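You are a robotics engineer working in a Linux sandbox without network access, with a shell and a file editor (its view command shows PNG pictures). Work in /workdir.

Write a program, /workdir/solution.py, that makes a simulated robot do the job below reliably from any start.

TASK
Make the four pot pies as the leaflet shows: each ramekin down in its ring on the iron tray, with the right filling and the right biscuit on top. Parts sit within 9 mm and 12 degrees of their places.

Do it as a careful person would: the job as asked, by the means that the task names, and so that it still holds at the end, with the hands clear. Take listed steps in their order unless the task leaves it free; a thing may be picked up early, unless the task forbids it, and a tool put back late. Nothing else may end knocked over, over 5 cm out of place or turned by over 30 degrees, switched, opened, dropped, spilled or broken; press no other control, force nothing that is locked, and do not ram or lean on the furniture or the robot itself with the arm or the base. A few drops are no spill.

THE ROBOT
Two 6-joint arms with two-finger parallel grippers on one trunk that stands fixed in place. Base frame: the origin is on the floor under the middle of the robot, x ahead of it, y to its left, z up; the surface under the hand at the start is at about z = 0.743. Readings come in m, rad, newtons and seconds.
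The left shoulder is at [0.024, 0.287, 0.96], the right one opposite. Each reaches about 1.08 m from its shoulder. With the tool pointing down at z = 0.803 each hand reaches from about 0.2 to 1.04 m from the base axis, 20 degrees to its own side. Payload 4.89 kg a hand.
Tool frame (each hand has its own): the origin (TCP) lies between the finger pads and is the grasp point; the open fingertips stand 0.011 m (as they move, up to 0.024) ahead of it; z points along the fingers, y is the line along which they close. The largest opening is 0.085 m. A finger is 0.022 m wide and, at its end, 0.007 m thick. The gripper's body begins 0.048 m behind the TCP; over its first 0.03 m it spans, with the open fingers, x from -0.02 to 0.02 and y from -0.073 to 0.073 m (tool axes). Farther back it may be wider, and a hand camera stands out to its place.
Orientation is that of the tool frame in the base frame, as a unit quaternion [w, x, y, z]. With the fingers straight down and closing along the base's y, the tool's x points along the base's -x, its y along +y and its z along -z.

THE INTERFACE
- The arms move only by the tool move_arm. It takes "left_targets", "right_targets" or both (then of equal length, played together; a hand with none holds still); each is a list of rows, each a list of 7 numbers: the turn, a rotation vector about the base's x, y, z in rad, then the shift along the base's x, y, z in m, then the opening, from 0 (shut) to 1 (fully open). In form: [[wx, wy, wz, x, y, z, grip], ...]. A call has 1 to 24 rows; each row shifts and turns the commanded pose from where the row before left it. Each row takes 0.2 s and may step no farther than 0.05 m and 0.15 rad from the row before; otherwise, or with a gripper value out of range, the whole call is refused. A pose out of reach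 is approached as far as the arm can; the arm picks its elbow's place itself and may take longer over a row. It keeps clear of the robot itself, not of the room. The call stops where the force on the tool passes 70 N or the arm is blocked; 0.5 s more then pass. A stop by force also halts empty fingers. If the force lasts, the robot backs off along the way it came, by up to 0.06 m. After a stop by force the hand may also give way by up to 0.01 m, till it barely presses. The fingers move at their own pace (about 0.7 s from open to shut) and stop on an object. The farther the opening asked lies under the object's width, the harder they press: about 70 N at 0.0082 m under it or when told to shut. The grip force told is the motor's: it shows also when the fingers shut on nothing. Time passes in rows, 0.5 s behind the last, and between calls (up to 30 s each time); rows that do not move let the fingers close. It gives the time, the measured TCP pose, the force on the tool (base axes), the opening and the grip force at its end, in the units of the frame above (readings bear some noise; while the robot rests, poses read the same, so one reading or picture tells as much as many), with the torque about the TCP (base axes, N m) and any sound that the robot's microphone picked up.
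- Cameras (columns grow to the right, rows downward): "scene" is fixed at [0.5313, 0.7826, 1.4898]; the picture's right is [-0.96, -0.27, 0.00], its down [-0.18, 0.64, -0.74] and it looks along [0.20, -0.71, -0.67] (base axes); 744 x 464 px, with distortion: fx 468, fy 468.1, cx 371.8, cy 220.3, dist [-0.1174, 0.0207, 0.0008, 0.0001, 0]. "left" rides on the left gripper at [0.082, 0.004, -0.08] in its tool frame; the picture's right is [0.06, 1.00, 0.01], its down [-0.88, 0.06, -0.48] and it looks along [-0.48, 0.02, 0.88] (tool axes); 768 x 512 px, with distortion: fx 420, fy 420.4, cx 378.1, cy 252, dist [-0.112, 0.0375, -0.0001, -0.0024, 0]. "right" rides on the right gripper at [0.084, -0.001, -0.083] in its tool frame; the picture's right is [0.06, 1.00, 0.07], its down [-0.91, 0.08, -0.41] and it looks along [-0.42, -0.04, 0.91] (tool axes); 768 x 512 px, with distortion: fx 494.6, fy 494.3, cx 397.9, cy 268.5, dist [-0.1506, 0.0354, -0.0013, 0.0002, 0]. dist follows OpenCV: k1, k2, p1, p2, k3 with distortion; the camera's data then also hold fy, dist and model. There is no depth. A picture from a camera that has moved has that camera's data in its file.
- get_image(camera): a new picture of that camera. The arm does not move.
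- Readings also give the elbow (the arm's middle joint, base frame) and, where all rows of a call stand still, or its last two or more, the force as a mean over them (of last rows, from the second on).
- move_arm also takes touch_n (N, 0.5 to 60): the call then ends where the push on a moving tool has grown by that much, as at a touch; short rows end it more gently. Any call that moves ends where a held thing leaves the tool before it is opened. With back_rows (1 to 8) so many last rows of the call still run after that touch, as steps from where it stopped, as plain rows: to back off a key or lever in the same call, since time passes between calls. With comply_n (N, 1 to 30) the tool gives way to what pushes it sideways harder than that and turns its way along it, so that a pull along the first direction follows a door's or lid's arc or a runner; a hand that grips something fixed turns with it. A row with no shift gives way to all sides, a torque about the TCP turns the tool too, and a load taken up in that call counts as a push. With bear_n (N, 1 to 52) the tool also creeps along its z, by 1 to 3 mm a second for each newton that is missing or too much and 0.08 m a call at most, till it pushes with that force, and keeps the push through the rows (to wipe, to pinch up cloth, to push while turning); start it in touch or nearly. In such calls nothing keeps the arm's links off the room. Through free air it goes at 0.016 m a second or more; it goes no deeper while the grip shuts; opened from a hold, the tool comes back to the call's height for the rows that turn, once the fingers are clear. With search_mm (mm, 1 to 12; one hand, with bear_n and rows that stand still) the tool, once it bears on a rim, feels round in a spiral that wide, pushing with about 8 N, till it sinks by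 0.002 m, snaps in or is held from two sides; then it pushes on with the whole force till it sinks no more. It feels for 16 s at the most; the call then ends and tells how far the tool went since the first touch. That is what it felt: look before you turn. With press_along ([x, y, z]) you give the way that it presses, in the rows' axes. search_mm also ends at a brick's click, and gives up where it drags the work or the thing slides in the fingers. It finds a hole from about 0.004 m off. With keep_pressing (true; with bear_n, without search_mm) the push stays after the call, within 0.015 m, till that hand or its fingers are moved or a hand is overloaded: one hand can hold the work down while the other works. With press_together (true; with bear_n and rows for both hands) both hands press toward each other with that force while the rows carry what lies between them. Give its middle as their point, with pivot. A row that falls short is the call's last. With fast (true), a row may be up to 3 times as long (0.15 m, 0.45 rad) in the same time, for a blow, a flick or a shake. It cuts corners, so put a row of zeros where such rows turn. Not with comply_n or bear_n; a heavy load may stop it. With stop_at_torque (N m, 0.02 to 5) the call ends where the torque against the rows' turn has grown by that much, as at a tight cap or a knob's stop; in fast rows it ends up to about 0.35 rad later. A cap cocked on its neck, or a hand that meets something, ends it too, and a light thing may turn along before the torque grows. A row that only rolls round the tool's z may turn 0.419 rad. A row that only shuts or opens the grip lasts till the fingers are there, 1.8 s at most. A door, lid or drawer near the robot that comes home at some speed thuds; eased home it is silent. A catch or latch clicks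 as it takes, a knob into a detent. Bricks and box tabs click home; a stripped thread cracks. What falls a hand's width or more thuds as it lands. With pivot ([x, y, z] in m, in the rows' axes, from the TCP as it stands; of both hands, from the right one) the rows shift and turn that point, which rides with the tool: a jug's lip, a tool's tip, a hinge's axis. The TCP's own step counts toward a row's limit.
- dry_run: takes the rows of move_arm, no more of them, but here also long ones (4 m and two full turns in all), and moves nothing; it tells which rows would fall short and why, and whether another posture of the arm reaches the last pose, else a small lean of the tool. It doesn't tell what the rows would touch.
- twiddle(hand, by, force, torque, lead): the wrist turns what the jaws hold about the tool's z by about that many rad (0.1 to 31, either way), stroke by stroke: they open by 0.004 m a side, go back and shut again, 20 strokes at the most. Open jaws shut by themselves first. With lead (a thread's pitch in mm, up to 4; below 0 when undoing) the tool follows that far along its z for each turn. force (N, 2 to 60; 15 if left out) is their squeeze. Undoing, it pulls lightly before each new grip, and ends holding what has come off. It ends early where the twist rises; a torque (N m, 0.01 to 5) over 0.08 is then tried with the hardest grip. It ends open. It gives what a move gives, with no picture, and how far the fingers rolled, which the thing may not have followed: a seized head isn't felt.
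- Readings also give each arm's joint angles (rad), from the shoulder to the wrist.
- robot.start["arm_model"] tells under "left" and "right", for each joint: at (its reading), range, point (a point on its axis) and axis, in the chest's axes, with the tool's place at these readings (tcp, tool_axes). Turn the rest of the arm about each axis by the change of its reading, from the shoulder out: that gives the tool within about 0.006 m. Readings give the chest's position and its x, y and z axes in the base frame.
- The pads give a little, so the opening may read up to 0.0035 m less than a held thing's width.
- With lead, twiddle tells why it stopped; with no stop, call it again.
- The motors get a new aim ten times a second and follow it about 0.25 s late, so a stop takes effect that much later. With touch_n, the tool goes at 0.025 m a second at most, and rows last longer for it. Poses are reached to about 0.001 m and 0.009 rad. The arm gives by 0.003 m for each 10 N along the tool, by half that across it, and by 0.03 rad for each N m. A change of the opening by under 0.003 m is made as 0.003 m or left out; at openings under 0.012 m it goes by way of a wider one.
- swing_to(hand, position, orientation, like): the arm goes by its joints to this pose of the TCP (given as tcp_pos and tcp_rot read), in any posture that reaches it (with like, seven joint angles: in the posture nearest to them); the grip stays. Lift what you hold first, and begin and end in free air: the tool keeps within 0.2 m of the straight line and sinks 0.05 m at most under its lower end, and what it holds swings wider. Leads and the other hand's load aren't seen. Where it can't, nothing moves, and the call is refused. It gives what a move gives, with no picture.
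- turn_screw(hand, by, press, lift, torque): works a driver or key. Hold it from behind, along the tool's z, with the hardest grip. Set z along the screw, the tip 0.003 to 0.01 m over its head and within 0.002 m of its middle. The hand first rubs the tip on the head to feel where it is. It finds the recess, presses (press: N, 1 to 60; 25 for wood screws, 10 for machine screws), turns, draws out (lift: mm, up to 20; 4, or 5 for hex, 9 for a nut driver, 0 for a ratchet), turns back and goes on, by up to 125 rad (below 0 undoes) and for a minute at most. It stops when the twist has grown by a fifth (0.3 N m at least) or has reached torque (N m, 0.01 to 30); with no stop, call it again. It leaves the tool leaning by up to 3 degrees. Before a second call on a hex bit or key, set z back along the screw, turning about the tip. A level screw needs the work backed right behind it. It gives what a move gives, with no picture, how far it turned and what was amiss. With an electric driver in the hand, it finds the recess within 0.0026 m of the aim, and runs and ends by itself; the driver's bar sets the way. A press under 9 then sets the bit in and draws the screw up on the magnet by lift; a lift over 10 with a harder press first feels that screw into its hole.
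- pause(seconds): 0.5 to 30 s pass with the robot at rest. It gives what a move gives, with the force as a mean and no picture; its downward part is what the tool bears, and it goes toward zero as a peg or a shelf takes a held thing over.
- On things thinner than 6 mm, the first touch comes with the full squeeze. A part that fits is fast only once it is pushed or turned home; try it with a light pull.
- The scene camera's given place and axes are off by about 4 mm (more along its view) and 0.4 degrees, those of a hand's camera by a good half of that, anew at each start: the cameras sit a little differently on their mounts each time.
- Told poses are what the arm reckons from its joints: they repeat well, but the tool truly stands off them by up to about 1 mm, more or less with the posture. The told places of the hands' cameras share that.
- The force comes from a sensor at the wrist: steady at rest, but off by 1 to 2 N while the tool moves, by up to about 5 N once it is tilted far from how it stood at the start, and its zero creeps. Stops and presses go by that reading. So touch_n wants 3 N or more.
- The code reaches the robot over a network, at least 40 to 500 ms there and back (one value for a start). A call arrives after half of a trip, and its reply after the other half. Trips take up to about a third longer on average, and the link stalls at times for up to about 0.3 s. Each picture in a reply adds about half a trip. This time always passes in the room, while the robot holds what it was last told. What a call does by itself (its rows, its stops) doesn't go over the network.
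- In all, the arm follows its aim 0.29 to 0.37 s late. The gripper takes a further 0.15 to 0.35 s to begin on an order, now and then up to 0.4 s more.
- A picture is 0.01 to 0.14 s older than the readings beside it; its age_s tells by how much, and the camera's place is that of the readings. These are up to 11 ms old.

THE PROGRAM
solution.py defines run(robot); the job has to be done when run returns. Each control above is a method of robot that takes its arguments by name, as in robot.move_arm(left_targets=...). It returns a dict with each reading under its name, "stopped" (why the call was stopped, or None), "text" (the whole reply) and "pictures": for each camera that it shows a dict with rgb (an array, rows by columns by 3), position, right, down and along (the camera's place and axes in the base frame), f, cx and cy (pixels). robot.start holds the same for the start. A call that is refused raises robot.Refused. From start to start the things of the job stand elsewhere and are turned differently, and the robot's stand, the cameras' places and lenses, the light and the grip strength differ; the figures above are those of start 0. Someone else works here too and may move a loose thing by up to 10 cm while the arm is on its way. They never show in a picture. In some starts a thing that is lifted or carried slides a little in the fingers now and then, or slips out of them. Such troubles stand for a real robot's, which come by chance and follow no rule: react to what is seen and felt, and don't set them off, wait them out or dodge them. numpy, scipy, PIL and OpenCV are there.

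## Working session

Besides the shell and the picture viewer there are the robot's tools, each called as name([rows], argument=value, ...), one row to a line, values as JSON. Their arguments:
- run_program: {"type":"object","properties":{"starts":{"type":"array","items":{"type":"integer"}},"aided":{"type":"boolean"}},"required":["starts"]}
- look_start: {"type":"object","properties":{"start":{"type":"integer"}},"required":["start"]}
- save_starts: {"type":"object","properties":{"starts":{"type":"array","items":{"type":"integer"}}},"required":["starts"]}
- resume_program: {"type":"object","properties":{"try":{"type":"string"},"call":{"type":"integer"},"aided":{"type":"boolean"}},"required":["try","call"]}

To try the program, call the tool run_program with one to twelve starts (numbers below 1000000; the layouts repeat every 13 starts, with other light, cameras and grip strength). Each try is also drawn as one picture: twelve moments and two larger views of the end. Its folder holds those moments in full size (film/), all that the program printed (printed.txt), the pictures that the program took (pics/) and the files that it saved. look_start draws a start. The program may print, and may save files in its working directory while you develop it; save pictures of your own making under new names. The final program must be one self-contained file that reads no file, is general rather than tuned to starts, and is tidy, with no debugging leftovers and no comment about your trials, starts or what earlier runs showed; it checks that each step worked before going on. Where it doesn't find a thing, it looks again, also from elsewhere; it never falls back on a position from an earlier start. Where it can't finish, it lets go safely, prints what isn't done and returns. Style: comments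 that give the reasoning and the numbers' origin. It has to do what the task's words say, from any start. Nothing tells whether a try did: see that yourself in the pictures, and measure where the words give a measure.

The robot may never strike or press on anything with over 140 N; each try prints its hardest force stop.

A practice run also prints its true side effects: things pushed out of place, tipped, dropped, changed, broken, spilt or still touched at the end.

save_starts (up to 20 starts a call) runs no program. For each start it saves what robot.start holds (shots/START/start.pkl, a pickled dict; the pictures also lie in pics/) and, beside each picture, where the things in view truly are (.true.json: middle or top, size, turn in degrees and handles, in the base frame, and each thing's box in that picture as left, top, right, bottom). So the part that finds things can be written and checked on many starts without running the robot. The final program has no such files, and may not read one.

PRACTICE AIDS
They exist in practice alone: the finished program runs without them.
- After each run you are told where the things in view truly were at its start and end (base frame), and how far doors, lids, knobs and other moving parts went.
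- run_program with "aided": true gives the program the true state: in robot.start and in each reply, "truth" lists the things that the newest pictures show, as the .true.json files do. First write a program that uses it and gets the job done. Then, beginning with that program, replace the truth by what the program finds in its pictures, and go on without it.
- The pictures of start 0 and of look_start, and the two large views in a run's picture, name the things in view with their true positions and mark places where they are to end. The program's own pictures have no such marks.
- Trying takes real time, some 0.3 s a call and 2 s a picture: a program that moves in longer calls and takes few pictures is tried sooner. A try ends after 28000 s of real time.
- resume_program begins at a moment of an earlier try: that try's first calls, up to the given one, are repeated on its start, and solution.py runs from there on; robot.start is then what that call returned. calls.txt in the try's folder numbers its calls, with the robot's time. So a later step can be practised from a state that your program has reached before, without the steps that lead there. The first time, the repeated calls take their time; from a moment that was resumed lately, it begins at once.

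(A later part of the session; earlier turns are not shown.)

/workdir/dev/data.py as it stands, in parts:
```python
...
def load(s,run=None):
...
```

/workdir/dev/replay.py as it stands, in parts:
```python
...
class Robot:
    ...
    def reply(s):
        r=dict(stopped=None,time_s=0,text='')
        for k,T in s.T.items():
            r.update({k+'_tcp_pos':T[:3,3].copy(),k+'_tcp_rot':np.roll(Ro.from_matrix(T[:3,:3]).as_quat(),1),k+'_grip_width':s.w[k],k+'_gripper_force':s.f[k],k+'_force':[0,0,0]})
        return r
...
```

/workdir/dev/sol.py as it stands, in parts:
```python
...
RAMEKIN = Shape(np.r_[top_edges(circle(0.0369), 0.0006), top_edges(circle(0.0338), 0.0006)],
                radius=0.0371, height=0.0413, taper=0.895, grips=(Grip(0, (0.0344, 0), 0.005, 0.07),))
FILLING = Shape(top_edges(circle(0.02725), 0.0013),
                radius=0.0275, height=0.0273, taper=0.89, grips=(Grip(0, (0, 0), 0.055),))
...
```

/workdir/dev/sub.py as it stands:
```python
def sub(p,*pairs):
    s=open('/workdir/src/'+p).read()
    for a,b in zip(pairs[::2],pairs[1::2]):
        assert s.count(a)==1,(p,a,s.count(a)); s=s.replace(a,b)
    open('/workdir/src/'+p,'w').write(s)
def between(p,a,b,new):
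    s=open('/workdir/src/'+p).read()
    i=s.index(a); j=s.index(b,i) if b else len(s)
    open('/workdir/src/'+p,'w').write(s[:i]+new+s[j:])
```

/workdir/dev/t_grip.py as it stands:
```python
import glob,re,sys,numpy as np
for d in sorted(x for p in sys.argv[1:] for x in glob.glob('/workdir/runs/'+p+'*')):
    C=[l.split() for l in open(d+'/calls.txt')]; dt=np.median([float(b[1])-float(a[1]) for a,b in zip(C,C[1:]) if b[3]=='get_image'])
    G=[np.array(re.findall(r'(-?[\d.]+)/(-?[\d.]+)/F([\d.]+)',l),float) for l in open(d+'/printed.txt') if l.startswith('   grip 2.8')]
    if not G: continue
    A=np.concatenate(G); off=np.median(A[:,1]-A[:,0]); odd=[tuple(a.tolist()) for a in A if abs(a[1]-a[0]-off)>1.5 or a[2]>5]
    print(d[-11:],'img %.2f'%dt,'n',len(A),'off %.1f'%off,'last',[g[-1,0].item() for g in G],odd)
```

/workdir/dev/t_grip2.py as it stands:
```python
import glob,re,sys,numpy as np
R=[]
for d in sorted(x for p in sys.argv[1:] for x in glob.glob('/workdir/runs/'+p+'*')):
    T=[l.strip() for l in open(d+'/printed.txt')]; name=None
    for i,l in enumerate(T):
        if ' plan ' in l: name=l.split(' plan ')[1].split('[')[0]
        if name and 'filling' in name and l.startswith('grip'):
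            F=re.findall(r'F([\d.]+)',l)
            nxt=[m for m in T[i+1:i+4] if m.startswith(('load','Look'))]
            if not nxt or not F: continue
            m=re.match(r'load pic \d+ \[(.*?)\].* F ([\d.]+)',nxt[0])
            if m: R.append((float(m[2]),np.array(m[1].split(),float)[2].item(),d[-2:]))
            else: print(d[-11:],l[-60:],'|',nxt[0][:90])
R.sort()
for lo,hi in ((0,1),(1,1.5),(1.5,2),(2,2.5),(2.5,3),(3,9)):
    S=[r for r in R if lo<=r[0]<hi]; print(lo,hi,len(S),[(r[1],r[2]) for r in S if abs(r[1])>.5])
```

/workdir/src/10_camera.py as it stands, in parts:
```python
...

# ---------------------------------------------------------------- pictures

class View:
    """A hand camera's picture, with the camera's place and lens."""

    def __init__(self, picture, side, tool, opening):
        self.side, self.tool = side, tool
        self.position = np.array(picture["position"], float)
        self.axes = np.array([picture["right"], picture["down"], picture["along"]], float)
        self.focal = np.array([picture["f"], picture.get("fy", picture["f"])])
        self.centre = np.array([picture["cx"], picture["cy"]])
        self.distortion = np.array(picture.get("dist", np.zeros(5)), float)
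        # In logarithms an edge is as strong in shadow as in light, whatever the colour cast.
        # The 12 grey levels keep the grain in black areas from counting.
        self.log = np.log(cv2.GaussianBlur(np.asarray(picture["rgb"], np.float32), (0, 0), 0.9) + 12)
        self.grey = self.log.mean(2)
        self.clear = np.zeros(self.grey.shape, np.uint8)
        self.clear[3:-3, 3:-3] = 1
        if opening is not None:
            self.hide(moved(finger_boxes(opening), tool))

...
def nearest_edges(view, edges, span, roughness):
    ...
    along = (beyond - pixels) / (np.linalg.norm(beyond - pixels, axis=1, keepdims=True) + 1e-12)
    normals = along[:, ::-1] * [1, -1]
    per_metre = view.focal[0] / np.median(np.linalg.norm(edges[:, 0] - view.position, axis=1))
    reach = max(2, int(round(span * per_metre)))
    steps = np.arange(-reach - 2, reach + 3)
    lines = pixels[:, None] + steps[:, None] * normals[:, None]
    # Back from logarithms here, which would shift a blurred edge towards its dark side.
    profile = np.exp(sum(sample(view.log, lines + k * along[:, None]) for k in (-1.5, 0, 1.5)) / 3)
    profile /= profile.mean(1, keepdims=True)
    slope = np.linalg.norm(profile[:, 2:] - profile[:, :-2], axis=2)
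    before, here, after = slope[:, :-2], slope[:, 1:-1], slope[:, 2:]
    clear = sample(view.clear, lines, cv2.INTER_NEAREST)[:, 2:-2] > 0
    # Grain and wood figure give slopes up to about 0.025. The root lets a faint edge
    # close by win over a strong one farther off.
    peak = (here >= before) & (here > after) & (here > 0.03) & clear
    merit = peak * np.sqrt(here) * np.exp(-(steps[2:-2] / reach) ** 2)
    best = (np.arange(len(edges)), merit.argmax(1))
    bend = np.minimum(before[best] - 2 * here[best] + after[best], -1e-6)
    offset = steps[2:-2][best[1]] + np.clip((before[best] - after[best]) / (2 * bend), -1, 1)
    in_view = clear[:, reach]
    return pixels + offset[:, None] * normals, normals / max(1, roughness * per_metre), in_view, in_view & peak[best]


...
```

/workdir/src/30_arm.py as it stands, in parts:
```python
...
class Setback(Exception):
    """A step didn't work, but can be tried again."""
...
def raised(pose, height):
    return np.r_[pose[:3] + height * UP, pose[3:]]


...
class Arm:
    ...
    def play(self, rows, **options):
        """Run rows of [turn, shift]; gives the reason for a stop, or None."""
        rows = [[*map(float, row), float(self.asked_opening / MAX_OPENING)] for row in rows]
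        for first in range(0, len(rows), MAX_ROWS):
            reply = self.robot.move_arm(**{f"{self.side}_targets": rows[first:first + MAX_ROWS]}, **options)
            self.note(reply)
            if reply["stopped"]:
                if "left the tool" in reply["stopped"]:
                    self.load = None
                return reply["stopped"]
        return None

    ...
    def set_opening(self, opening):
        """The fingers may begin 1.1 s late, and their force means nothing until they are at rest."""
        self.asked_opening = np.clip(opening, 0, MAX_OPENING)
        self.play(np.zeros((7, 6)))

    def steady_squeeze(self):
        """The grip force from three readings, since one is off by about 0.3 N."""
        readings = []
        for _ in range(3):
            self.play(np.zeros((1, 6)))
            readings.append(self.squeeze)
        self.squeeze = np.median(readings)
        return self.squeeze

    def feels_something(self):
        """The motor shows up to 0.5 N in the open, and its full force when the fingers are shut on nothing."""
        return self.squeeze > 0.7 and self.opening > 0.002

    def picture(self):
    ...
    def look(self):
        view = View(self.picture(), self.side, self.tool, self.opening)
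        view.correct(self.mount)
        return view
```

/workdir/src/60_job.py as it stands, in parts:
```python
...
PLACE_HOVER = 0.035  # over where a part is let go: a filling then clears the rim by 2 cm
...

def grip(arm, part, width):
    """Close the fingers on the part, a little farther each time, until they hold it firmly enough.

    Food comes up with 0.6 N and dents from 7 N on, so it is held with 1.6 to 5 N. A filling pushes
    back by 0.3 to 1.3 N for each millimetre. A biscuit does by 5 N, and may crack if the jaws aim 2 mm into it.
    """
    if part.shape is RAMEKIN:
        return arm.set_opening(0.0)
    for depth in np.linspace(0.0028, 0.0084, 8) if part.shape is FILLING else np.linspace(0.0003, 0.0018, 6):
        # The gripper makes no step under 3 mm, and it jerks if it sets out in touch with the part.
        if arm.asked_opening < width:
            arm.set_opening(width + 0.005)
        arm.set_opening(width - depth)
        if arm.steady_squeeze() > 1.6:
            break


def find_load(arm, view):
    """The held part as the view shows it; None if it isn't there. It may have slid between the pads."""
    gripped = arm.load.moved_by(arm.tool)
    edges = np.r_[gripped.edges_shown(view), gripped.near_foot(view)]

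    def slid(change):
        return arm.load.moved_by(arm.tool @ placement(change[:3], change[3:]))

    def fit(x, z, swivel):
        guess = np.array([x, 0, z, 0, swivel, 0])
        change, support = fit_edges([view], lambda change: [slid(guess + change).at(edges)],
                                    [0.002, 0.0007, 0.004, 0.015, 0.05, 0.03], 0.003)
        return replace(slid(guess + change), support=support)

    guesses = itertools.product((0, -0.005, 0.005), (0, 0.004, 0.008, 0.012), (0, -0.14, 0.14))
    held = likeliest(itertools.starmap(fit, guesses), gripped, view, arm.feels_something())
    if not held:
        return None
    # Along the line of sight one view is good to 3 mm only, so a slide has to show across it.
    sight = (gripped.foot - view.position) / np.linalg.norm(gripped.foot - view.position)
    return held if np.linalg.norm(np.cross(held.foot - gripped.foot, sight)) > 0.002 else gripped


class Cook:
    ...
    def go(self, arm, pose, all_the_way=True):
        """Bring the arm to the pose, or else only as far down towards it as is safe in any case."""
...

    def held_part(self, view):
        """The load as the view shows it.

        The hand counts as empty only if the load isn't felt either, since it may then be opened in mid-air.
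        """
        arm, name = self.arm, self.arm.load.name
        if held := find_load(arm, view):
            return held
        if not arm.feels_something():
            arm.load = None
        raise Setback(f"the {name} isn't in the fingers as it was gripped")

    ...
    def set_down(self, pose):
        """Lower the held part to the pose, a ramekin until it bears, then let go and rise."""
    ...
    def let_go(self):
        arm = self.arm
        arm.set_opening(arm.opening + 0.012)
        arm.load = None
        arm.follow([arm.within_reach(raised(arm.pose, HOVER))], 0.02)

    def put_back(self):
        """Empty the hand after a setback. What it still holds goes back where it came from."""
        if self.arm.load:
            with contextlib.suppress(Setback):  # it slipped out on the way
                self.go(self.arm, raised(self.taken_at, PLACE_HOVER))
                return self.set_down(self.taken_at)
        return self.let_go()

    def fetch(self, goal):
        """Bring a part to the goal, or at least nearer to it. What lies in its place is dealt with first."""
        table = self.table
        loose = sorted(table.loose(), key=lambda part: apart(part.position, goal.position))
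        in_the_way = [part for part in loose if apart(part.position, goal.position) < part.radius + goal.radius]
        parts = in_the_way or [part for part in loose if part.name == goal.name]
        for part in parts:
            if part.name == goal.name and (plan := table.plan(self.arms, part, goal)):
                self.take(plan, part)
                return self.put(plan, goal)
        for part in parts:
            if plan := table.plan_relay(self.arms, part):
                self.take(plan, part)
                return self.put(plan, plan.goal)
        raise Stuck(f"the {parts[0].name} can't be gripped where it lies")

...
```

run_program(starts=[50,52,47,58,59,60,61,62], aided=true)

```text
start 50: the program ran to its end; ended at 711 s after 339 calls; force stops 0; side effects: none; picture: runs/029_start50/film.png
truly, at the start (base frame, m): iron pie tray middle [0.812, 0.107, 0.744], turned 3.0 degrees; white ramekin middle [0.664, 0.328, 0.753], turned 86.0 degrees; white ramekin middle [0.909, 0.38, 0.753], turned -163.0 degrees; red ramekin middle [0.784, 0.412, 0.753], turned 24.0 degrees; blue ramekin middle [0.705, 0.513, 0.753], turned 0.0 degrees; gravy filling middle [0.805, -0.064, 0.754], turned -141.0 degrees; gravy filling middle [1.02, -0.311, 0.746], turned -163.0 degrees; vegetable filling middle [0.719, -0.107, 0.754], turned -32.0 degrees; vegetable filling middle [0.818, -0.278, 0.754], turned 65.0 degrees; round biscuit middle [0.815, -0.18, 0.749], turned -101.0 degrees; round biscuit middle [0.965, -0.098, 0.742], turned 122.0 degrees; heart biscuit middle [0.729, -0.192, 0.749], turned -79.0 degrees; star biscuit middle [0.796, -0.412, 0.742], turned -151.0 degrees; pastry board middle [0.815, -0.18, 0.736], turned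 -82.0 degrees
truly, at the end (base frame, m): iron pie tray middle [0.812, 0.107, 0.744], turned 3.0 degrees; white ramekin middle [0.76, 0.054, 0.758], turned 89.0 degrees; white ramekin middle [0.869, 0.06, 0.758], turned -158.0 degrees; red ramekin middle [0.862, 0.159, 0.758], turned 27.0 degrees; blue ramekin middle [0.758, 0.155, 0.758], turned 4.0 degrees; gravy filling middle [0.871, 0.059, 0.756], turned -141.0 degrees; gravy filling middle [0.761, 0.053, 0.756], turned -123.0 degrees; vegetable filling middle [0.86, 0.161, 0.756], turned -31.0 degrees; vegetable filling middle [0.758, 0.153, 0.756], turned 69.0 degrees; round biscuit middle [0.76, 0.053, 0.779], turned -98.0 degrees; round biscuit middle [0.867, 0.058, 0.779], turned 140.0 degrees; heart biscuit middle [0.862, 0.163, 0.779], turned -177.0 degrees; star biscuit middle [0.757, 0.154, 0.779], turned -176.0 degrees

start 52: the program ran to its end; ended at 782 s after 360 calls; force stops 0; side effects: none; picture: runs/029_start52/film.png
truly, at the start (base frame, m): iron pie tray middle [0.848, 0.003, 0.754], turned -68.0 degrees; white ramekin middle [0.724, 0.264, 0.764], turned -20.0 degrees; white ramekin middle [0.843, 0.44, 0.764], turned -124.0 degrees; red ramekin middle [0.644, 0.417, 0.764], turned -72.0 degrees; blue ramekin middle [0.928, 0.28, 0.764], turned -74.0 degrees; vegetable filling middle [0.759, -0.216, 0.765], turned 69.0 degrees; gravy filling middle [0.85, -0.381, 0.765], turned 179.0 degrees; gravy filling middle [0.956, -0.309, 0.765], turned -94.0 degrees; vegetable filling middle [0.848, -0.212, 0.765], turned -95.0 degrees; round biscuit middle [0.865, -0.284, 0.76], turned -43.0 degrees; round biscuit middle [0.741, -0.297, 0.76], turned 149.0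 degrees; heart biscuit middle [0.932, -0.237, 0.76], turned -29.0 degrees; star biscuit middle [0.849, -0.501, 0.752], turned 67.0 degrees; pastry board middle [0.846, -0.304, 0.747], turned -98.0 degrees
truly, at the end (base frame, m): iron pie tray middle [0.848, 0.003, 0.754], turned -68.0 degrees; white ramekin middle [0.874, 0.07, 0.768], turned -28.0 degrees; white ramekin middle [0.914, -0.027, 0.768], turned -117.0 degrees; red ramekin middle [0.782, 0.033, 0.768], turned -79.0 degrees; blue ramekin middle [0.822, -0.065, 0.768], turned -80.0 degrees; vegetable filling middle [0.82, -0.066, 0.766], turned 78.0 degrees; gravy filling middle [0.782, 0.034, 0.766], turned 170.0 degrees; gravy filling middle [0.914, -0.028, 0.766], turned -71.0 degrees; vegetable filling middle [0.874, 0.07, 0.766], turned -42.0 degrees; round biscuit middle [0.873, 0.071, 0.789], turned -50.0 degrees; round biscuit middle [0.912, -0.028, 0.789], turned 141.0 degrees; heart biscuit middle [0.779, 0.032, 0.789], turned -67.0 degrees; star biscuit middle [0.82, -0.065, 0.789], turned 77.0 degrees

start 47: the program ran to its end; ended at 671 s after 350 calls; force stops 0; side effects: none; picture: runs/029_start47/film.png
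truly, at the start (base frame, m): iron pie tray middle [0.813, 0.013, 0.744], turned -165.0 degrees; white ramekin middle [0.681, 0.255, 0.753], turned -80.0 degrees; white ramekin middle [0.828, 0.362, 0.753], turned 142.0 degrees; red ramekin middle [0.671, 0.388, 0.753], turned 26.0 degrees; blue ramekin middle [0.833, 0.216, 0.753], turned -34.0 degrees; vegetable filling middle [0.681, -0.209, 0.754], turned -86.0 degrees; vegetable filling middle [0.796, -0.173, 0.754], turned -145.0 degrees; gravy filling middle [0.809, -0.298, 0.754], turned 14.0 degrees; gravy filling middle [0.93, -0.283, 0.754], turned -78.0 degrees; round biscuit middle [0.774, -0.364, 0.75], turned -30.0 degrees; round biscuit middle [0.874, -0.172, 0.75], turned 66.0 degrees; heart biscuit middle [0.712, -0.294, 0.75], turned 149.0 degrees; star biscuit middle [0.822, -0.474, 0.742], turned 169.0 degrees
truly, at the end (base frame, m): iron pie tray middle [0.813, 0.013, 0.744], turned -165.0 degrees; white ramekin middle [0.876, -0.021, 0.758], turned -80.0 degrees; white ramekin middle [0.775, -0.048, 0.758], turned 143.0 degrees; red ramekin middle [0.85, 0.075, 0.758], turned 27.0 degrees; blue ramekin middle [0.749, 0.048, 0.758], turned -33.0 degrees; vegetable filling middle [0.775, -0.049, 0.756], turned -87.0 degrees; vegetable filling middle [0.877, -0.021, 0.756], turned -128.0 degrees; gravy filling middle [0.75, 0.047, 0.756], turned 16.0 degrees; gravy filling middle [0.85, 0.075, 0.756], turned -77.0 degrees; round biscuit middle [0.776, -0.047, 0.778], turned -30.0 degrees; round biscuit middle [0.876, -0.021, 0.778], turned 67.0 degrees; heart biscuit middle [0.849, 0.08, 0.778], turned -165.0 degrees; star biscuit middle [0.751, 0.046, 0.778], turned -164.0 degrees

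start 58: the program ran to its end; ended at 642 s after 322 calls; force stops 0; side effects: none; picture: runs/029_start58/film.png
truly, at the start (base frame, m): iron pie tray middle [0.73, 0.147, 0.76], turned -151.0 degrees; white ramekin middle [0.78, 0.554, 0.77], turned -71.0 degrees; white ramekin middle [0.667, 0.407, 0.77], turned -71.0 degrees; red ramekin middle [0.626, 0.522, 0.77], turned -2.0 degrees; blue ramekin middle [0.89, 0.417, 0.77], turned -42.0 degrees; gravy filling middle [0.877, -0.161, 0.771], turned -102.0 degrees; vegetable filling middle [0.791, -0.305, 0.771], turned -88.0 degrees; vegetable filling middle [0.78, -0.091, 0.771], turned 103.0 degrees; gravy filling middle [0.662, -0.129, 0.771], turned -15.0 degrees; round biscuit middle [0.789, -0.177, 0.766], turned 44.0 degrees; round biscuit middle [0.869, -0.074, 0.766], turned -159.0 degrees; heart biscuit middle [0.668, -0.208, 0.766], turned 149.0 degrees; star biscuit middle [0.713, -0.408, 0.758], turned 32.0 degrees; pastry board middle [0.794, -0.199, 0.752], turned -76.0 degrees
truly, at the end (base frame, m): iron pie tray middle [0.73, 0.147, 0.76], turned -151.0 degrees; white ramekin middle [0.707, 0.074, 0.775], turned -72.0 degrees; white ramekin middle [0.806, 0.128, 0.775], turned -73.0 degrees; red ramekin middle [0.753, 0.221, 0.775], turned -3.0 degrees; blue ramekin middle [0.656, 0.167, 0.775], turned -43.0 degrees; gravy filling middle [0.657, 0.167, 0.773], turned -103.0 degrees; vegetable filling middle [0.753, 0.22, 0.773], turned -90.0 degrees; vegetable filling middle [0.708, 0.076, 0.773], turned 104.0 degrees; gravy filling middle [0.806, 0.129, 0.773], turned -20.0 degrees; round biscuit middle [0.707, 0.072, 0.797], turned 43.0 degrees; round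 biscuit middle [0.806, 0.128, 0.797], turned -159.0 degrees; heart biscuit middle [0.751, 0.225, 0.797], turned -151.0 degrees; star biscuit middle [0.658, 0.169, 0.797], turned -8.0 degrees

start 59: the program ran to its end; ended at 649 s after 321 calls; force stops 0; side effects: none; picture: runs/029_start59/film.png
truly, at the start (base frame, m): iron pie tray middle [0.843, 0.068, 0.752], turned -83.0 degrees; white ramekin middle [0.724, 0.298, 0.763], turned 79.0 degrees; white ramekin middle [0.801, 0.458, 0.763], turned 168.0 degrees; red ramekin middle [0.678, 0.451, 0.763], turned 27.0 degrees; blue ramekin middle [0.868, 0.331, 0.763], turned 55.0 degrees; vegetable filling middle [0.864, -0.158, 0.762], turned 126.0 degrees; gravy filling middle [0.772, -0.17, 0.762], turned 145.0 degrees; gravy filling middle [0.809, -0.347, 0.762], turned -32.0 degrees; vegetable filling middle [0.714, -0.334, 0.762], turned -29.0 degrees; round biscuit middle [0.939, -0.306, 0.757], turned 77.0 degrees; round biscuit middle [0.73, -0.231, 0.757], turned -48.0 degrees; heart biscuit middle [0.945, -0.17, 0.757], turned -109.0 degrees; star biscuit middle [0.838, -0.265, 0.757], turned -140.0 degrees; pastry board middle [0.85, -0.253, 0.743], turned -102.0 degrees; syrup bottle middle [0.985, 0.489, 0.868], turned 147.0 degrees
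truly, at the end (base frame, m): iron pie tray middle [0.843, 0.068, 0.752], turned -83.0 degrees; white ramekin middle [0.892, 0.132, 0.768], turned 70.0 degrees; white ramekin middle [0.905, 0.016, 0.768], turned 175.0 degrees; red ramekin middle [0.782, 0.119, 0.768], turned 33.0 degrees; blue ramekin middle [0.796, 0.003, 0.768], turned 62.0 degrees; vegetable filling middle [0.894, 0.13, 0.766], turned 131.0 degrees; gravy filling middle [0.905, 0.018, 0.766], turned -163.0 degrees; gravy filling middle [0.783, 0.121, 0.766], turned -27.0 degrees; vegetable filling middle [0.796, 0.003, 0.766], turned -23.0 degrees; round biscuit middle [0.904, 0.017, 0.791], turned 84.0 degrees; round biscuit middle [0.891, 0.133, 0.791], turned -41.0 degrees; heart biscuit middle [0.778, 0.121, 0.791], turned -84.0 degrees; star biscuit middle [0.797, 0.002, 0.791], turned -156.0 degrees

start 60: the program ran to its end; ended at 698 s after 350 calls; force stops 0; side effects: none; picture: runs/029_start60/film.png
truly, at the start (base frame, m): iron pie tray middle [0.813, 0.013, 0.744], turned -165.0 degrees; white ramekin middle [0.681, 0.255, 0.753], turned -80.0 degrees; white ramekin middle [0.828, 0.362, 0.753], turned 142.0 degrees; red ramekin middle [0.671, 0.388, 0.753], turned 26.0 degrees; blue ramekin middle [0.833, 0.216, 0.753], turned -34.0 degrees; vegetable filling middle [0.681, -0.209, 0.754], turned -86.0 degrees; vegetable filling middle [0.796, -0.173, 0.754], turned -145.0 degrees; gravy filling middle [0.809, -0.298, 0.754], turned 14.0 degrees; gravy filling middle [0.93, -0.283, 0.754], turned -78.0 degrees; round biscuit middle [0.774, -0.364, 0.75], turned -30.0 degrees; round biscuit middle [0.874, -0.172, 0.75], turned 66.0 degrees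; heart biscuit middle [0.712, -0.294, 0.75], turned 149.0 degrees; star biscuit middle [0.822, -0.474, 0.742], turned 169.0 degrees; pastry board middle [0.813, -0.277, 0.737], turned -85.0 degrees
truly, at the end (base frame, m): iron pie tray middle [0.813, 0.013, 0.744], turned -165.0 degrees; white ramekin middle [0.876, -0.022, 0.758], turned -81.0 degrees; white ramekin middle [0.777, -0.048, 0.758], turned 139.0 degrees; red ramekin middle [0.85, 0.073, 0.758], turned 24.0 degrees; blue ramekin middle [0.751, 0.047, 0.758], turned -33.0 degrees; vegetable filling middle [0.777, -0.049, 0.756], turned -86.0 degrees; vegetable filling middle [0.876, -0.023, 0.756], turned -130.0 degrees; gravy filling middle [0.75, 0.045, 0.756], turned 15.0 degrees; gravy filling middle [0.85, 0.074, 0.756], turned -77.0 degrees; round biscuit middle [0.776, -0.049, 0.778], turned -29.0 degrees; round biscuit middle [0.876, -0.023, 0.778], turned 66.0 degrees; heart biscuit middle [0.848, 0.077, 0.778], turned -165.0 degrees; star biscuit middle [0.752, 0.042, 0.778], turned -165.0 degrees

start 61: the program ran to its end; ended at 711 s after 372 calls; force stops 0; side effects: none; picture: runs/029_start61/film.png
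truly, at the start (base frame, m): iron pie tray middle [0.865, -0.062, 0.752], turned -109.0 degrees; white ramekin middle [0.986, 0.153, 0.761], turned -137.0 degrees; white ramekin middle [1.023, 0.29, 0.761], turned -33.0 degrees; red ramekin middle [0.881, 0.371, 0.761], turned 79.0 degrees; blue ramekin middle [0.986, -0.416, 0.769], turned 18.0 degrees; vegetable filling middle [0.89, -0.332, 0.763], turned 67.0 degrees; vegetable filling middle [0.957, -0.314, 0.763], turned -148.0 degrees; gravy filling middle [0.815, 0.275, 0.755], turned -34.0 degrees; gravy filling middle [0.853, -0.402, 0.763], turned -173.0 degrees; round biscuit middle [0.786, -0.302, 0.758], turned -144.0 degrees; round biscuit middle [0.834, -0.467, 0.758], turned -18.0 degrees; heart biscuit middle [0.79, -0.382, 0.758], turned -11.0 degrees; star biscuit middle [0.66, -0.383, 0.75], turned -4.0 degrees; pastry board middle [0.867, -0.393, 0.745], turned -104.0 degrees
truly, at the end (base frame, m): iron pie tray middle [0.864, -0.062, 0.752], turned -109.0 degrees; white ramekin middle [0.927, -0.028, 0.766], turned -143.0 degrees; white ramekin middle [0.893, -0.126, 0.766], turned -55.0 degrees; red ramekin middle [0.836, 0.003, 0.766], turned 76.0 degrees; blue ramekin middle [0.801, -0.096, 0.766], turned 13.0 degrees; vegetable filling middle [0.893, -0.126, 0.764], turned 64.0 degrees; vegetable filling middle [0.927, -0.028, 0.764], turned -151.0 degrees; gravy filling middle [0.836, 0.003, 0.764], turned -37.0 degrees; gravy filling middle [0.8, -0.095, 0.764], turned -178.0 degrees; round biscuit middle [0.926, -0.03, 0.787], turned -87.0 degrees; round biscuit middle [0.891, -0.128, 0.787], turned -21.0 degrees; heart biscuit middle [0.832, 0.003, 0.787], turned -110.0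 degrees; star biscuit middle [0.801, -0.092, 0.787], turned -37.0 degrees

start 62: the program ran to its end; ended at 645 s after 313 calls; force stops 0; side effects: none; picture: runs/029_start62/film.png
truly, at the start (base frame, m): iron pie tray middle [0.827, 0.103, 0.743], turned -68.0 degrees; white ramekin middle [0.709, 0.393, 0.753], turned -127.0 degrees; white ramekin middle [0.873, 0.385, 0.753], turned -164.0 degrees; red ramekin middle [0.643, 0.54, 0.753], turned -44.0 degrees; blue ramekin middle [0.784, 0.529, 0.753], turned 3.0 degrees; gravy filling middle [0.866, -0.113, 0.753], turned 132.0 degrees; gravy filling middle [0.981, -0.238, 0.753], turned -101.0 degrees; vegetable filling middle [0.761, -0.13, 0.753], turned 7.0 degrees; vegetable filling middle [0.836, -0.341, 0.753], turned -175.0 degrees; round biscuit middle [0.852, -0.207, 0.748], turned 4.0 degrees; round biscuit middle [0.952, -0.148, 0.748], turned -95.0 degrees; heart biscuit middle [0.704, -0.253, 0.74], turned 44.0 degrees; star biscuit middle [0.811, -0.426, 0.74], turned -130.0 degrees
truly, at the end (base frame, m): iron pie tray middle [0.827, 0.103, 0.743], turned -68.0 degrees; white ramekin middle [0.899, 0.069, 0.758], turned -120.0 degrees; white ramekin middle [0.857, 0.178, 0.758], turned -158.0 degrees; red ramekin middle [0.754, 0.137, 0.758], turned -38.0 degrees; blue ramekin middle [0.797, 0.029, 0.758], turned 10.0 degrees; gravy filling middle [0.857, 0.177, 0.756], turned 139.0 degrees; gravy filling middle [0.899, 0.069, 0.756], turned -65.0 degrees; vegetable filling middle [0.754, 0.138, 0.756], turned 14.0 degrees; vegetable filling middle [0.797, 0.03, 0.756], turned -169.0 degrees; round biscuit middle [0.898, 0.07, 0.781], turned 10.0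 degrees; round biscuit middle [0.855, 0.177, 0.781], turned -88.0 degrees; heart biscuit middle [0.751, 0.136, 0.781], turned -68.0 degrees; star biscuit middle [0.799, 0.03, 0.781], turned -141.0 degrees
```

```bash
cd /workdir/dev; python rep.py 029; python t_grip.py 029; python t_grip2.py 029
```

```text
== 029_start47 L8 OK r 2.0mm 0deg f 1.7mm 0deg b 3.1mm 1deg
   minsup [(0.9, 'conf 51'), (0.91, 'conf 54')] F 1.7(3) 2.2(2) 2.4(3) 2.1(3) 2.0(3) 2.2(4) 2.5(4) 1.8(3) cost 0.29
      SOUND still call stopped stopped in row 6 (right hand): the held thing left the tool; the comma
      SOUND still call stopped stopped in row 7 (right hand): the held thing left the tool; the comma
      SOUND still call stopped stopped in row 1 (right hand): the held thing left the tool; the comma
      SOUND still call stopped stopped in row 7 (right hand): the held thing left the tool; the comma
== 029_start50 L11 OK r 2.1mm 0deg f 3.9mm 0deg b 2.6mm 1deg
   minsup [(0.84, 'conf 58'), (0.84, 'load pic 59')] F 1.7(2) 1.9(4) 2.0(4) 2.1(4) 3.0(1) 1.7(1) 5.7(3) 3.0(2) cost 0.63
== 029_start52 L0 OK r 1.1mm 0deg f 2.6mm 0deg b 4.6mm 1deg
   minsup [(0.87, 'conf 53'), (0.94, 'conf 56')] F 1.9(4) 1.9(4) 1.9(4) 2.4(4) 4.9(3) 2.2(1) 4.5(2) 4.8(2) cost 0.41
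      conf 34 None ('[-0.8  8.3  6.4] yaw 0.0 sl 7.8 sup 0.16', 'white ramekin')
   Looking again, because the white ramekin isn't where it was.
== 029_start58 L6 OK r 2.3mm 0deg f 2.5mm 0deg b 5.5mm 1deg
   minsup [(0.94, 'conf 53'), (0.94, 'conf 59')] F 2.4(2) 1.7(2) 1.7(1) 1.9(2) 2.9(3) 2.8(2) 2.0(1) 3.1(3) cost 0.28
      conf 37 None ('[-3.1 -0.7  4.1] yaw 0.0 sl 7.7 sup 0.14', 'white ramekin')
   Looking again, because the red ramekin isn't where it was.
      SOUND still call stopped stopped in row 6 (left hand): the held thing left the tool; the comman
      SOUND still call stopped stopped in row 6 (left hand): the held thing left the tool; the comman
      SOUND still call stopped stopped in row 7 (right hand): the held thing left the tool; the comma
== 029_start59 L7 OK r 1.5mm 0deg f 4.2mm 0deg b 2.6mm 1deg
   minsup [(0.91, 'conf 48'), (0.91, 'conf 51')] F 2.4(2) 1.8(1) 2.2(2) 2.3(2) 1.7(1) 4.1(3) 2.0(1) 2.4(3) cost 0.56
      SOUND still call stopped stopped in row 7 (right hand): the held thing left the tool; the comma
   Looking again, because the fingers met something at the round biscuit.
== 029_start60 L8 OK r 1.4mm 0deg f 2.3mm 0deg b 2.4mm 0deg
   minsup [(0.82, 'conf 70'), (0.83, 'conf 76')] F 2.1(3) 1.7(2) 2.1(4) 1.7(2) 1.7(3) 2.0(2) 1.9(2) 1.7(2) cost 0.3
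      conf 31 None ('[ 0.8  1.3 -2.1] yaw 0.0 sl 1.3 sup 0.78', 'white ramekin')
   Looking again, because the white ramekin isn't where it was.
      conf 36 None ('[-0.7  1.5  0.2] yaw 0.0 sl 1.4 sup 0.70', 'white ramekin')
   Looking again, because the white ramekin isn't where it was.
      SOUND still call stopped stopped in row 7 (right hand): the held thing left the tool; the comma
      SOUND still call stopped stopped in row 7 (right hand): the held thing left the tool; the comma
      follow [ 0.  -2.1 -0.3] [-0.2 -0.1 -0.1] [ 0.2 -0.1 -0.1] None
== 029_start61 L9 OK r 1.5mm 0deg f 1.6mm 0deg b 4.6mm 1deg
   minsup [(0.89, 'conf 60'), (0.92, 'conf 46')] F 1.7(5) 1.8(4) 1.7(2) 2.0(4) 4.4(3) 1.8(1) 3.6(3) 3.4(3) cost 0.44
      conf 31 None ('[-9.1  1.5  8.8] yaw -0.0 sl 1.6 sup 0.32', 'white ramekin')
   Looking again, because the white ramekin isn't where it was.
== 029_start62 L10 OK r 1.6mm 0deg f 2.3mm 0deg b 1.8mm 1deg
   minsup [(0.87, 'conf 45'), (0.91, 'conf 57')] F 1.9(2) 1.7(1) 1.7(1) 2.5(3) 3.2(2) 2.1(3) 2.1(1) 2.8(4) cost 0.54
029_start47 img 0.20 n 11 off -0.7 last [4.4, 3.6, 4.4, 4.4] []
029_start50 img 0.30 n 14 off -0.2 last [3.6, 5.2, 5.2, 5.2] []
029_start52 img 0.30 n 16 off -0.3 last [5.2, 5.2, 5.2, 5.2] [(5.2, 6.5, 2.4)]
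029_start58 img 0.20 n 7 off -0.7 last [3.6, 3.6, 2.8, 3.6] []
029_start59 img 0.20 n 7 off -0.5 last [3.6, 2.8, 3.6, 3.6] []
029_start60 img 0.10 n 11 off -0.6 last [4.4, 3.6, 5.2, 3.6] []
029_start61 img 0.10 n 15 off -0.2 last [6.0, 5.2, 3.6, 5.2] []
029_start62 img 0.30 n 7 off -0.3 last [3.6, 2.8, 2.8, 4.4] []
0 1 4 []
1 1.5 7 [(-1.1, '50')]
1.5 2 15 [(-2.5, '58'), (-2.2, '50')]
2 2.5 5 []
2.5 3 1 []
3 9 0 []
```

```bash
cd /workdir; for s in 47 58 59 60; do grep -A1 "still call" runs/029_start$s/printed.txt | grep grip; done; grep -B5 -A6 "fingers met" runs/029_start59/printed.txt | cut -c1-260; cat dev/pm.py; cd dev; python pm.py 029_start60 31 36 41 43
```

```text
   grip 2.8/2.1/F1.4 3.6/2.5/F1.2 4.4/3.5/F1.7 idle 0.2
   grip 2.8/2.1/F1.2 3.6/2.5/F0.6 4.4/3.9/F2.4 idle 0.1
   grip 2.8/1.8/F1.2 3.6/2.9/F2.4 idle 0.1
   grip 2.8/2.4/F1.1 3.6/2.9/F1.7 idle 0
   grip 2.8/2.1/F1.2 3.6/2.4/F1.9 idle 0.1
   grip 2.8/2.3/F1.6 3.6/3.1/F2.3 idle 0
   grip 2.8/2.6/F0.4 3.6/3.0/F0.9 4.4/5.3/F2.1 idle 0.1
   grip 2.8/2.2/F1.0 3.6/2.6/F1.2 4.4/3.4/F1.2 5.2/4.2/F2.1 idle 0.1
   load pic 56 [0. 0. 0.] yaw 0.0 sl 0.5 sup 0.94 F 2.0 w 59.2
   conf 57 [-0.1  0.6  0.2] yaw 0.0 sl 0.7 sup 0.99 
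t 457 call 223 plan round biscuit [ 939.6 -309.   766.9] ('right', np.float64(0.38), array([-0.,  0., 20.]), array([6.8]))
   conf 58 [0.7 2.3 0.3] yaw 0.0 sl 1.3 sup 0.96 
   follow [0.6 0.2 7.3] [0.2 0.3 0.3] [-0.2  0.9  0.8] stopped in row 9 (right hand): the force on the tool changed
Looking again, because the fingers met something at the round biscuit.
around 62 [ 938.  -306.2] 12 [('heart biscuit', array([ 949.7, -173.7,  765.1]), 1), ('star biscuit', array([ 836.2, -264.6,  765.3]), 1), ('round biscuit', array([ 905. , -267.3,  767.3]), 1)]
t 489 call 240 plan round biscuit [ 905.  -267.3  767.3] ('right', np.float64(0.36), array([ 0.,  0., 20.]), array([6.8]))
   conf 63 [0.8 0.8 0.2] yaw 0.0 sl 1.4 sup 0.96 
   grip 0.3/0.0/F0.0 0.6/0.0/F0.1 0.9/0.0/F4.1 idle 0.1
   load pic 64 [0. 0. 0.] yaw 0.0 sl 0.7 sup 0.96 F 3.9 w 59.2
   conf 65 [0.6 0.5 0.2] yaw 0.0 sl 1.1 sup 0.99 
import sys,glob,cv2,numpy as np,os
d=glob.glob('/workdir/runs/'+sys.argv[1]+'*')[0]
fs=[f for f in sorted(glob.glob(d+'/pics/*.png'),key=lambda f:int(os.path.basename(f).split('_')[0])) if not os.path.basename(f).startswith('000')]
ims=[cv2.putText(cv2.imread(fs[int(n)-1]),n,(10,30),0,1,(0,255,255),2) for n in sys.argv[2:]]
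c=2 if len(ims)<=4 else 3
while len(ims)%c: ims.append(ims[0]*0)
m=np.vstack([np.hstack(ims[i:i+c]) for i in range(0,len(ims),c)])
cv2.imwrite('/workdir/view/a.png',cv2.resize(m,None,fx=1400/m.shape[1],fy=1400/m.shape[1],interpolation=cv2.INTER_AREA))
```

View /workdir/view/a.png

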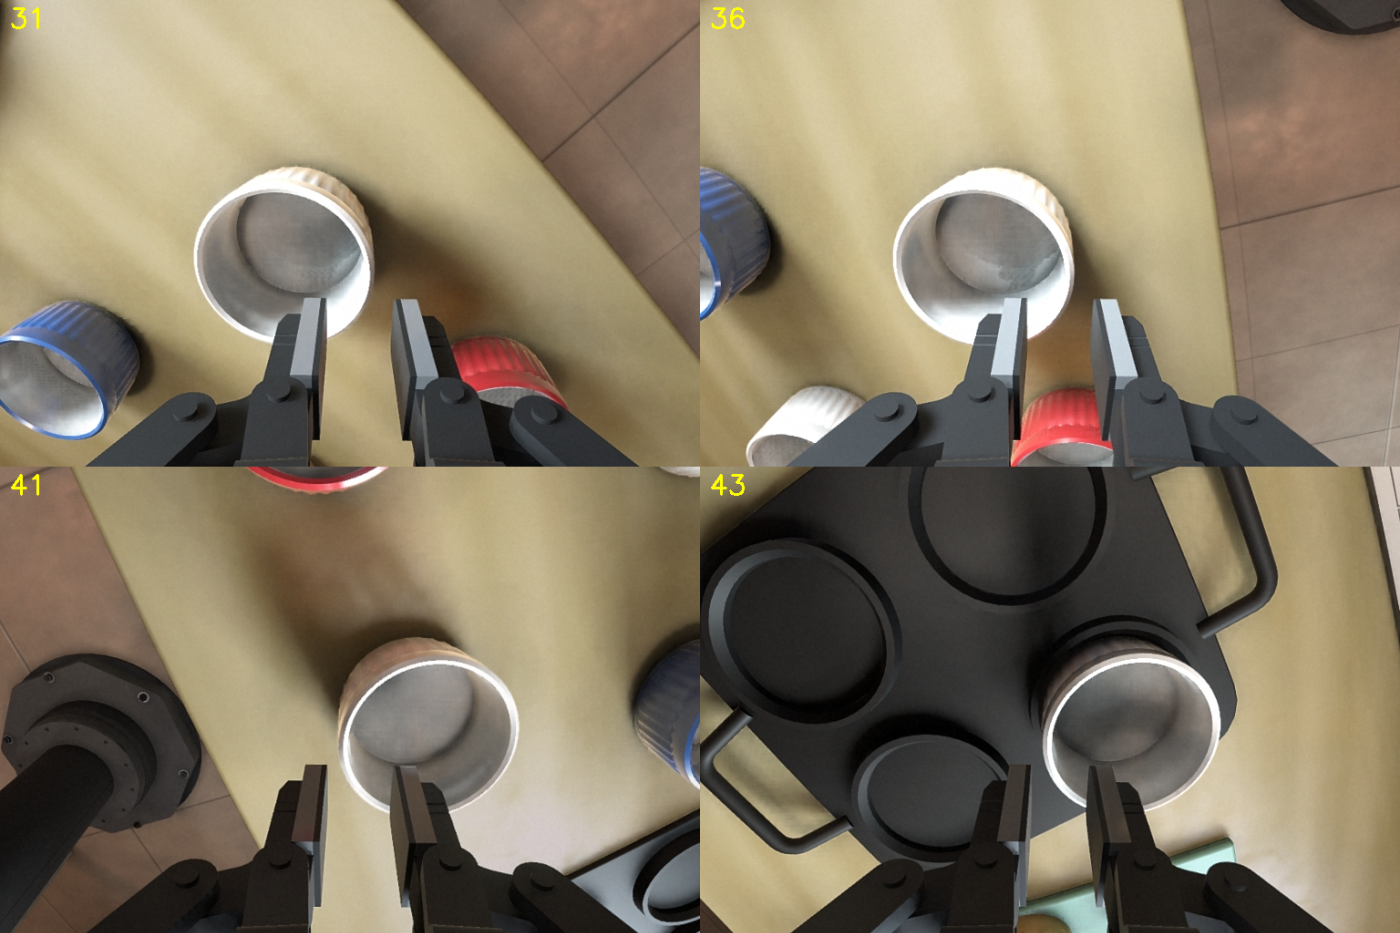

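```bash
cd /workdir/dev; cat t_conf.py t_load.py; python t_conf.py 021 029 > /tmp/conf_old.txt & python t_load.py 021 029 > /tmp/load_old.txt; wait; grep -h -A1 "grip 2.8" ../runs/029*/printed.txt | grep -v '^--' | sed -E 's/.* ([0-9.]+\/[0-9.]+\/F[0-9.]+) idle.*/\1/; s/.* F ([0-9.]+) w.*/->\1;/' | tr '\n' ' '
```

```text
from close import *
import sys
E={}
for tag,kind,m,mk,e,tray in looks(sys.argv[1:]):
    if kind=='held' or os.environ.get('RND') and e.shape is not ROUND: continue
    q=nearest_true(m,e); v=mk(); nm=e.name.split()[-1] if 'ramekin' in e.name else e.name.split()[0]
    h=confirmed(e,v)
    if q and h: E.setdefault(kind+' '+nm,[]).append([tag]+err(m,h,q))
    elif q: print('MISSED',tag,e.name)
    elif h: print('FALSE',tag,e.name,h.support)
report(E)
from close import *
import sys,time,types
from t_name import feats
E={}
for tag,kind,m,mk,e,tray in looks(sys.argv[1:]):
    if kind!='held': continue
    q=nearest_true(m,e); v=mk(); nm=e.name.split()[-1] if 'ramekin' in e.name else e.name.split()[0]
    arm=types.SimpleNamespace(load=thing(m['load']),tool=m['tool'],opening=m['opening'])
    h=find_load(arm,v)
    if q and h: E.setdefault(nm,[]).append([tag]+err(m,h,q))
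    elif q: f=feats(v,q); print('MISSED',tag,e.name,f and np.array(f))
    elif h: print('FALSE',tag,e.name,h.support)
    if q and (np.linalg.norm(q.position-e.position)>2.7e-3 or q.tilt>3): print('  slide',tag,e.name,np.array(err(m,q,e)[:3]).round(1),q.tilt,'tooltilt',round(np.degrees(np.arcsin(m['tool'][2,0]))),h and np.array(err(m,h,q)[:4]).round(1))
report(E)
4.4/3.5/F1.7 ->1.8; 3.6/3.5/F2.2 ->2.2; 4.4/3.9/F2.4 ->1.9; 4.4/4.2/F2.1 ->2.2; 3.6/3.5/F1.7 ->1.1; 5.2/4.6/F1.9 ->1.7; 5.2/4.6/F2.0 ->1.8; 5.2/5.0/F2.1 ->1.7; 5.2/4.5/F1.9 ->1.2; 5.2/4.9/F1.9 ->1.2; 5.2/4.9/F1.9 ->1.8; 5.2/6.5/F2.4 ->1.4; 3.6/2.9/F2.4 ->1.5; 3.6/2.9/F1.7 ->1.6; 2.8/2.1/F1.7 ->1.2; 3.6/2.4/F1.9 ->2.1; 3.6/3.1/F2.4 ->2.0; 2.8/1.9/F1.8 ->0.9; 3.6/3.1/F2.2 ->1.6; 3.6/3.1/F2.3 ->1.7; 4.4/5.3/F2.1 ->2.5; 3.6/2.2/F1.7 ->0.8; 5.2/4.2/F2.1 ->1.8; 3.6/2.6/F1.7 ->0.6; 6.0/5.4/F1.7 ->1.7; 5.2/4.7/F1.8 ->1.7; 3.6/4.1/F1.7 ->1.5; 5.2/4.7/F2.0 ->1.0; 3.6/2.9/F1.9 ->1.2; 2.8/2.9/F1.7 ->2.0; 2.8/3.6/F1.7 ->0.7; 4.4/4.6/F2.5 ->1.9; Traceback (most recent call last):
  File "/workdir/dev/t_load.py", line 9, in <module>
    h=find_load(arm,v)
  File "/workdir/dev/sol.py", line 1324, in find_load
    held = likeliest(itertools.starmap(fit, guesses), gripped, view, arm.feels_something())
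                                                                     ^^^^^^^^^^^^^^^^^^^
AttributeError: 'types.SimpleNamespace' object has no attribute 'feels_something'
```

```bash
cd /workdir/dev; sed -i "s/opening=m\['opening'\])/opening=m['opening'],feels_something=lambda:m['squeeze']>.7 and m['opening']>.002)/" t_load.py; python t_load.py 021 029 > /tmp/load_old.txt; python - <<'E'
from sub import *
between('60_job.py','def grip(','def find_load','''def grip(arm, part, width):
    """Close the fingers on the part, a little farther each time, until they hold it firmly enough.

    Food comes up with 0.6 N and dents from 7 N on, so it is held with 1.5 to 5 N. A filling pushes
    back by 0.3 to 1.3 N for each millimetre, and eases off by a quarter once it is lifted.
    A biscuit pushes back by 5 N, and may crack if the jaws aim 2 mm into it.
    """
    if part.shape is RAMEKIN:
        depths, enough = [width], 0.0
    elif part.shape is FILLING:
        depths, enough = np.linspace(0.0028, 0.0084, 9), 1.9
    else:
        depths, enough = np.linspace(0.0003, 0.0018, 6), 1.5
    for depth in depths:
        # The gripper makes no step under 3 mm, and it jerks if it sets out in touch with the part.
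        if arm.asked_opening < width:
            arm.set_opening(width + 0.005)
        arm.set_opening(width - depth)
        if arm.steady_squeeze() > enough:
            break


''')
sub('30_arm.py','''                if "left the tool" in reply["stopped"]:
                    self.load = None
''','',
'''        self.squeeze = np.median(readings)
        return self.squeeze
''','''        return np.median(readings)
''',
'''        """The motor shows up to 0.5 N in the open, and its full force when the fingers are shut on nothing."""
        return self.squeeze > 0.7 and self.opening > 0.002
''','''        """The motor shows up to 0.5 N in the open, and its full force when the fingers are shut on nothing."""
        return self.opening > 0.002 and (self.squeeze > 0.7 or self.steady_squeeze() > 0.5)
''')
between('60_job.py','    def held_part','    def aim','''    def held_part(self, view):
        if held := find_load(self.arm, view):
            return held
        raise Setback(f"the {self.arm.load.name} isn't in the fingers as it was gripped")

''')
between('60_job.py','    def put_back','    def fetch','''    def put_back(self):
        """Empty the hand after a setback. What is still felt or seen in it goes back where it came from."""
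        arm = self.arm
        if arm.load and (arm.feels_something() or find_load(arm, arm.look())):
            with contextlib.suppress(Setback):  # it slipped out on the way
                self.go(arm, raised(self.taken_at, PLACE_HOVER))
                return self.set_down(self.taken_at)
        return self.let_go()

''')
sub('10_camera.py','''    profile /= profile.mean(1, keepdims=True)
''','''    glaring = profile[:, reach + 1:reach + 4].min((1, 2)) > 245 + GRAIN
    profile /= profile.mean(1, keepdims=True)
''','''    in_view = clear[:, reach]
''','''    in_view = clear[:, reach] & (peak[best] | ~glaring)  # where all is white, no edge can show
''','''        # The 12 grey levels keep the grain in black areas from counting.
''','','0.9) + 12)','0.9) + GRAIN)','''- pictures

class View''','''- pictures

GRAIN = 12  # grey levels added to each picture, which keep the grain in black areas from counting


class View''')
E
cd ..; ./build.sh dbg; cd dev; python t_conf.py 021 029 > /tmp/conf_new.txt & python t_load.py 021 029 > /tmp/load_new.txt; wait; diff /tmp/conf_old.txt /tmp/conf_new.txt; diff /tmp/load_old.txt /tmp/load_new.txt; cat /tmp/conf_new.txt; grep -E "MISS|FALSE" /tmp/load_new.txt
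```

```text
1d0
< MISSED 029/60:31 white ramekin
4c3
< pick ramekin     n 71 [ 0.5 -0.  -0.7  0.3] sd [0.5 0.5 0.5 0.3] max [1.5 1.1 1.5 1.9] 021/56:37 sup [0.9  0.94 0.98] 021/56:34
---
> pick ramekin     n 72 [ 0.5 -0.  -0.8  0.4] sd [0.5 0.5 0.6 0.4] max [1.5 1.1 2.3 2.5] 021/56:37 sup [0.85 0.94 0.98] 029/60:31
10,12c9,11
< placed ramekin   n 72 [ 0.3 -0.1 -0.6  0.4] sd [0.6 0.6 0.5 0.3] max [1.5 1.7 2.8 2.5] 029/60:52 sup [0.89 0.94 0.99] 029/60:49
< placed round     n 34 [ 0.1  0.2 -0.1  1.3] sd [0.9 0.4 0.8 1.1] max [2.1 1.  1.6 7.2] 029/59:65 sup [0.82 0.92 0.96] 029/60:70
< placed star      n 17 [-0.6 -0.  -0.1  0.7] sd [0.5 0.5 0.8 0.9] max [1.4 1.5 2.1 3.2] 021/55:71 sup [0.83 0.94 0.96] 029/60:76
---
> placed ramekin   n 72 [ 0.4 -0.1 -0.6  0.4] sd [0.6 0.6 0.6 0.3] max [1.5 1.7 2.8 1.6] 029/60:49 sup [0.91 0.94 0.99] 029/60:49
> placed round     n 34 [ 0.2  0.2 -0.1  1.2] sd [0.8 0.4 0.8 0.6] max [2.1 1.  1.6 3.7] 029/59:65 sup [0.85 0.92 0.96] 029/60:70
> placed star      n 17 [-0.6 -0.  -0.1  0.7] sd [0.5 0.5 0.8 0.8] max [1.4 1.5 2.1 3.2] 021/55:71 sup [0.9  0.94 0.96] 029/60:76
pick gravy       n 36 [ 0.4  0.1 -0.2  1.6] sd [0.9 0.5 0.7 1. ] max [2.1 1.5 2.  5.1] 029/50:43 sup [0.94 0.96 0.99] 029/47:49
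pick heart       n 17 [-0.1  0.2 -0.4  0.4] sd [0.7 0.4 0.8 0.3] max [1.7 1.  1.6 1.1] 029/52:66 sup [0.97 0.99 1.  ] 029/47:61
pick ramekin     n 72 [ 0.5 -0.  -0.8  0.4] sd [0.5 0.5 0.6 0.4] max [1.5 1.1 2.3 2.5] 021/56:37 sup [0.85 0.94 0.98] 029/60:31
pick round       n 35 [ 0.8  0.1 -0.8  0.9] sd [0.7 0.4 0.7 0.4] max [2.8 1.  2.4 1.7] 029/50:55 sup [0.84 0.93 0.96] 029/50:58
pick star        n 17 [ 0.2 -0.  -1.5  0.6] sd [0.7 0.4 0.7 0.3] max [1.6 1.  2.8 1.2] 029/47:64 sup [0.93 0.94 0.97] 021/56:64
pick vegetable   n 36 [ 0.5  0.2 -1.   0.6] sd [0.7 0.5 0.6 0.6] max [1.9 1.  2.5 2. ] 029/50:52 sup [0.94 0.96 0.99] 021/52:43
placed gravy     n 36 [ 0.6  0.  -0.3  2.9] sd [1.1 0.5 0.9 1.4] max [3.5 1.2 1.8 6.8] 021/57:45 sup [0.77 0.86 0.92] 021/53:45
placed heart     n 17 [-0.8  0.1  0.3  0.5] sd [0.6 0.6 0.8 0.5] max [1.8 1.1 2.1 2. ] 021/54:63 sup [0.97 0.98 1.  ] 029/60:73
placed ramekin   n 72 [ 0.4 -0.1 -0.6  0.4] sd [0.6 0.6 0.6 0.3] max [1.5 1.7 2.8 1.6] 029/60:49 sup [0.91 0.94 0.99] 029/60:49
placed round     n 34 [ 0.2  0.2 -0.1  1.2] sd [0.8 0.4 0.8 0.6] max [2.1 1.  1.6 3.7] 029/59:65 sup [0.85 0.92 0.96] 029/60:70
placed star      n 17 [-0.6 -0.  -0.1  0.7] sd [0.5 0.5 0.8 0.8] max [1.4 1.5 2.1 3.2] 021/55:71 sup [0.9  0.94 0.96] 029/60:76
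placed vegetable n 34 [ 0.4  0.2 -0.2  2. ] sd [0.7 0.5 0.8 1.3] max [1.9 1.2 1.7 8. ] 021/57:59 sup [0.84 0.9  0.96] 029/60:55
```

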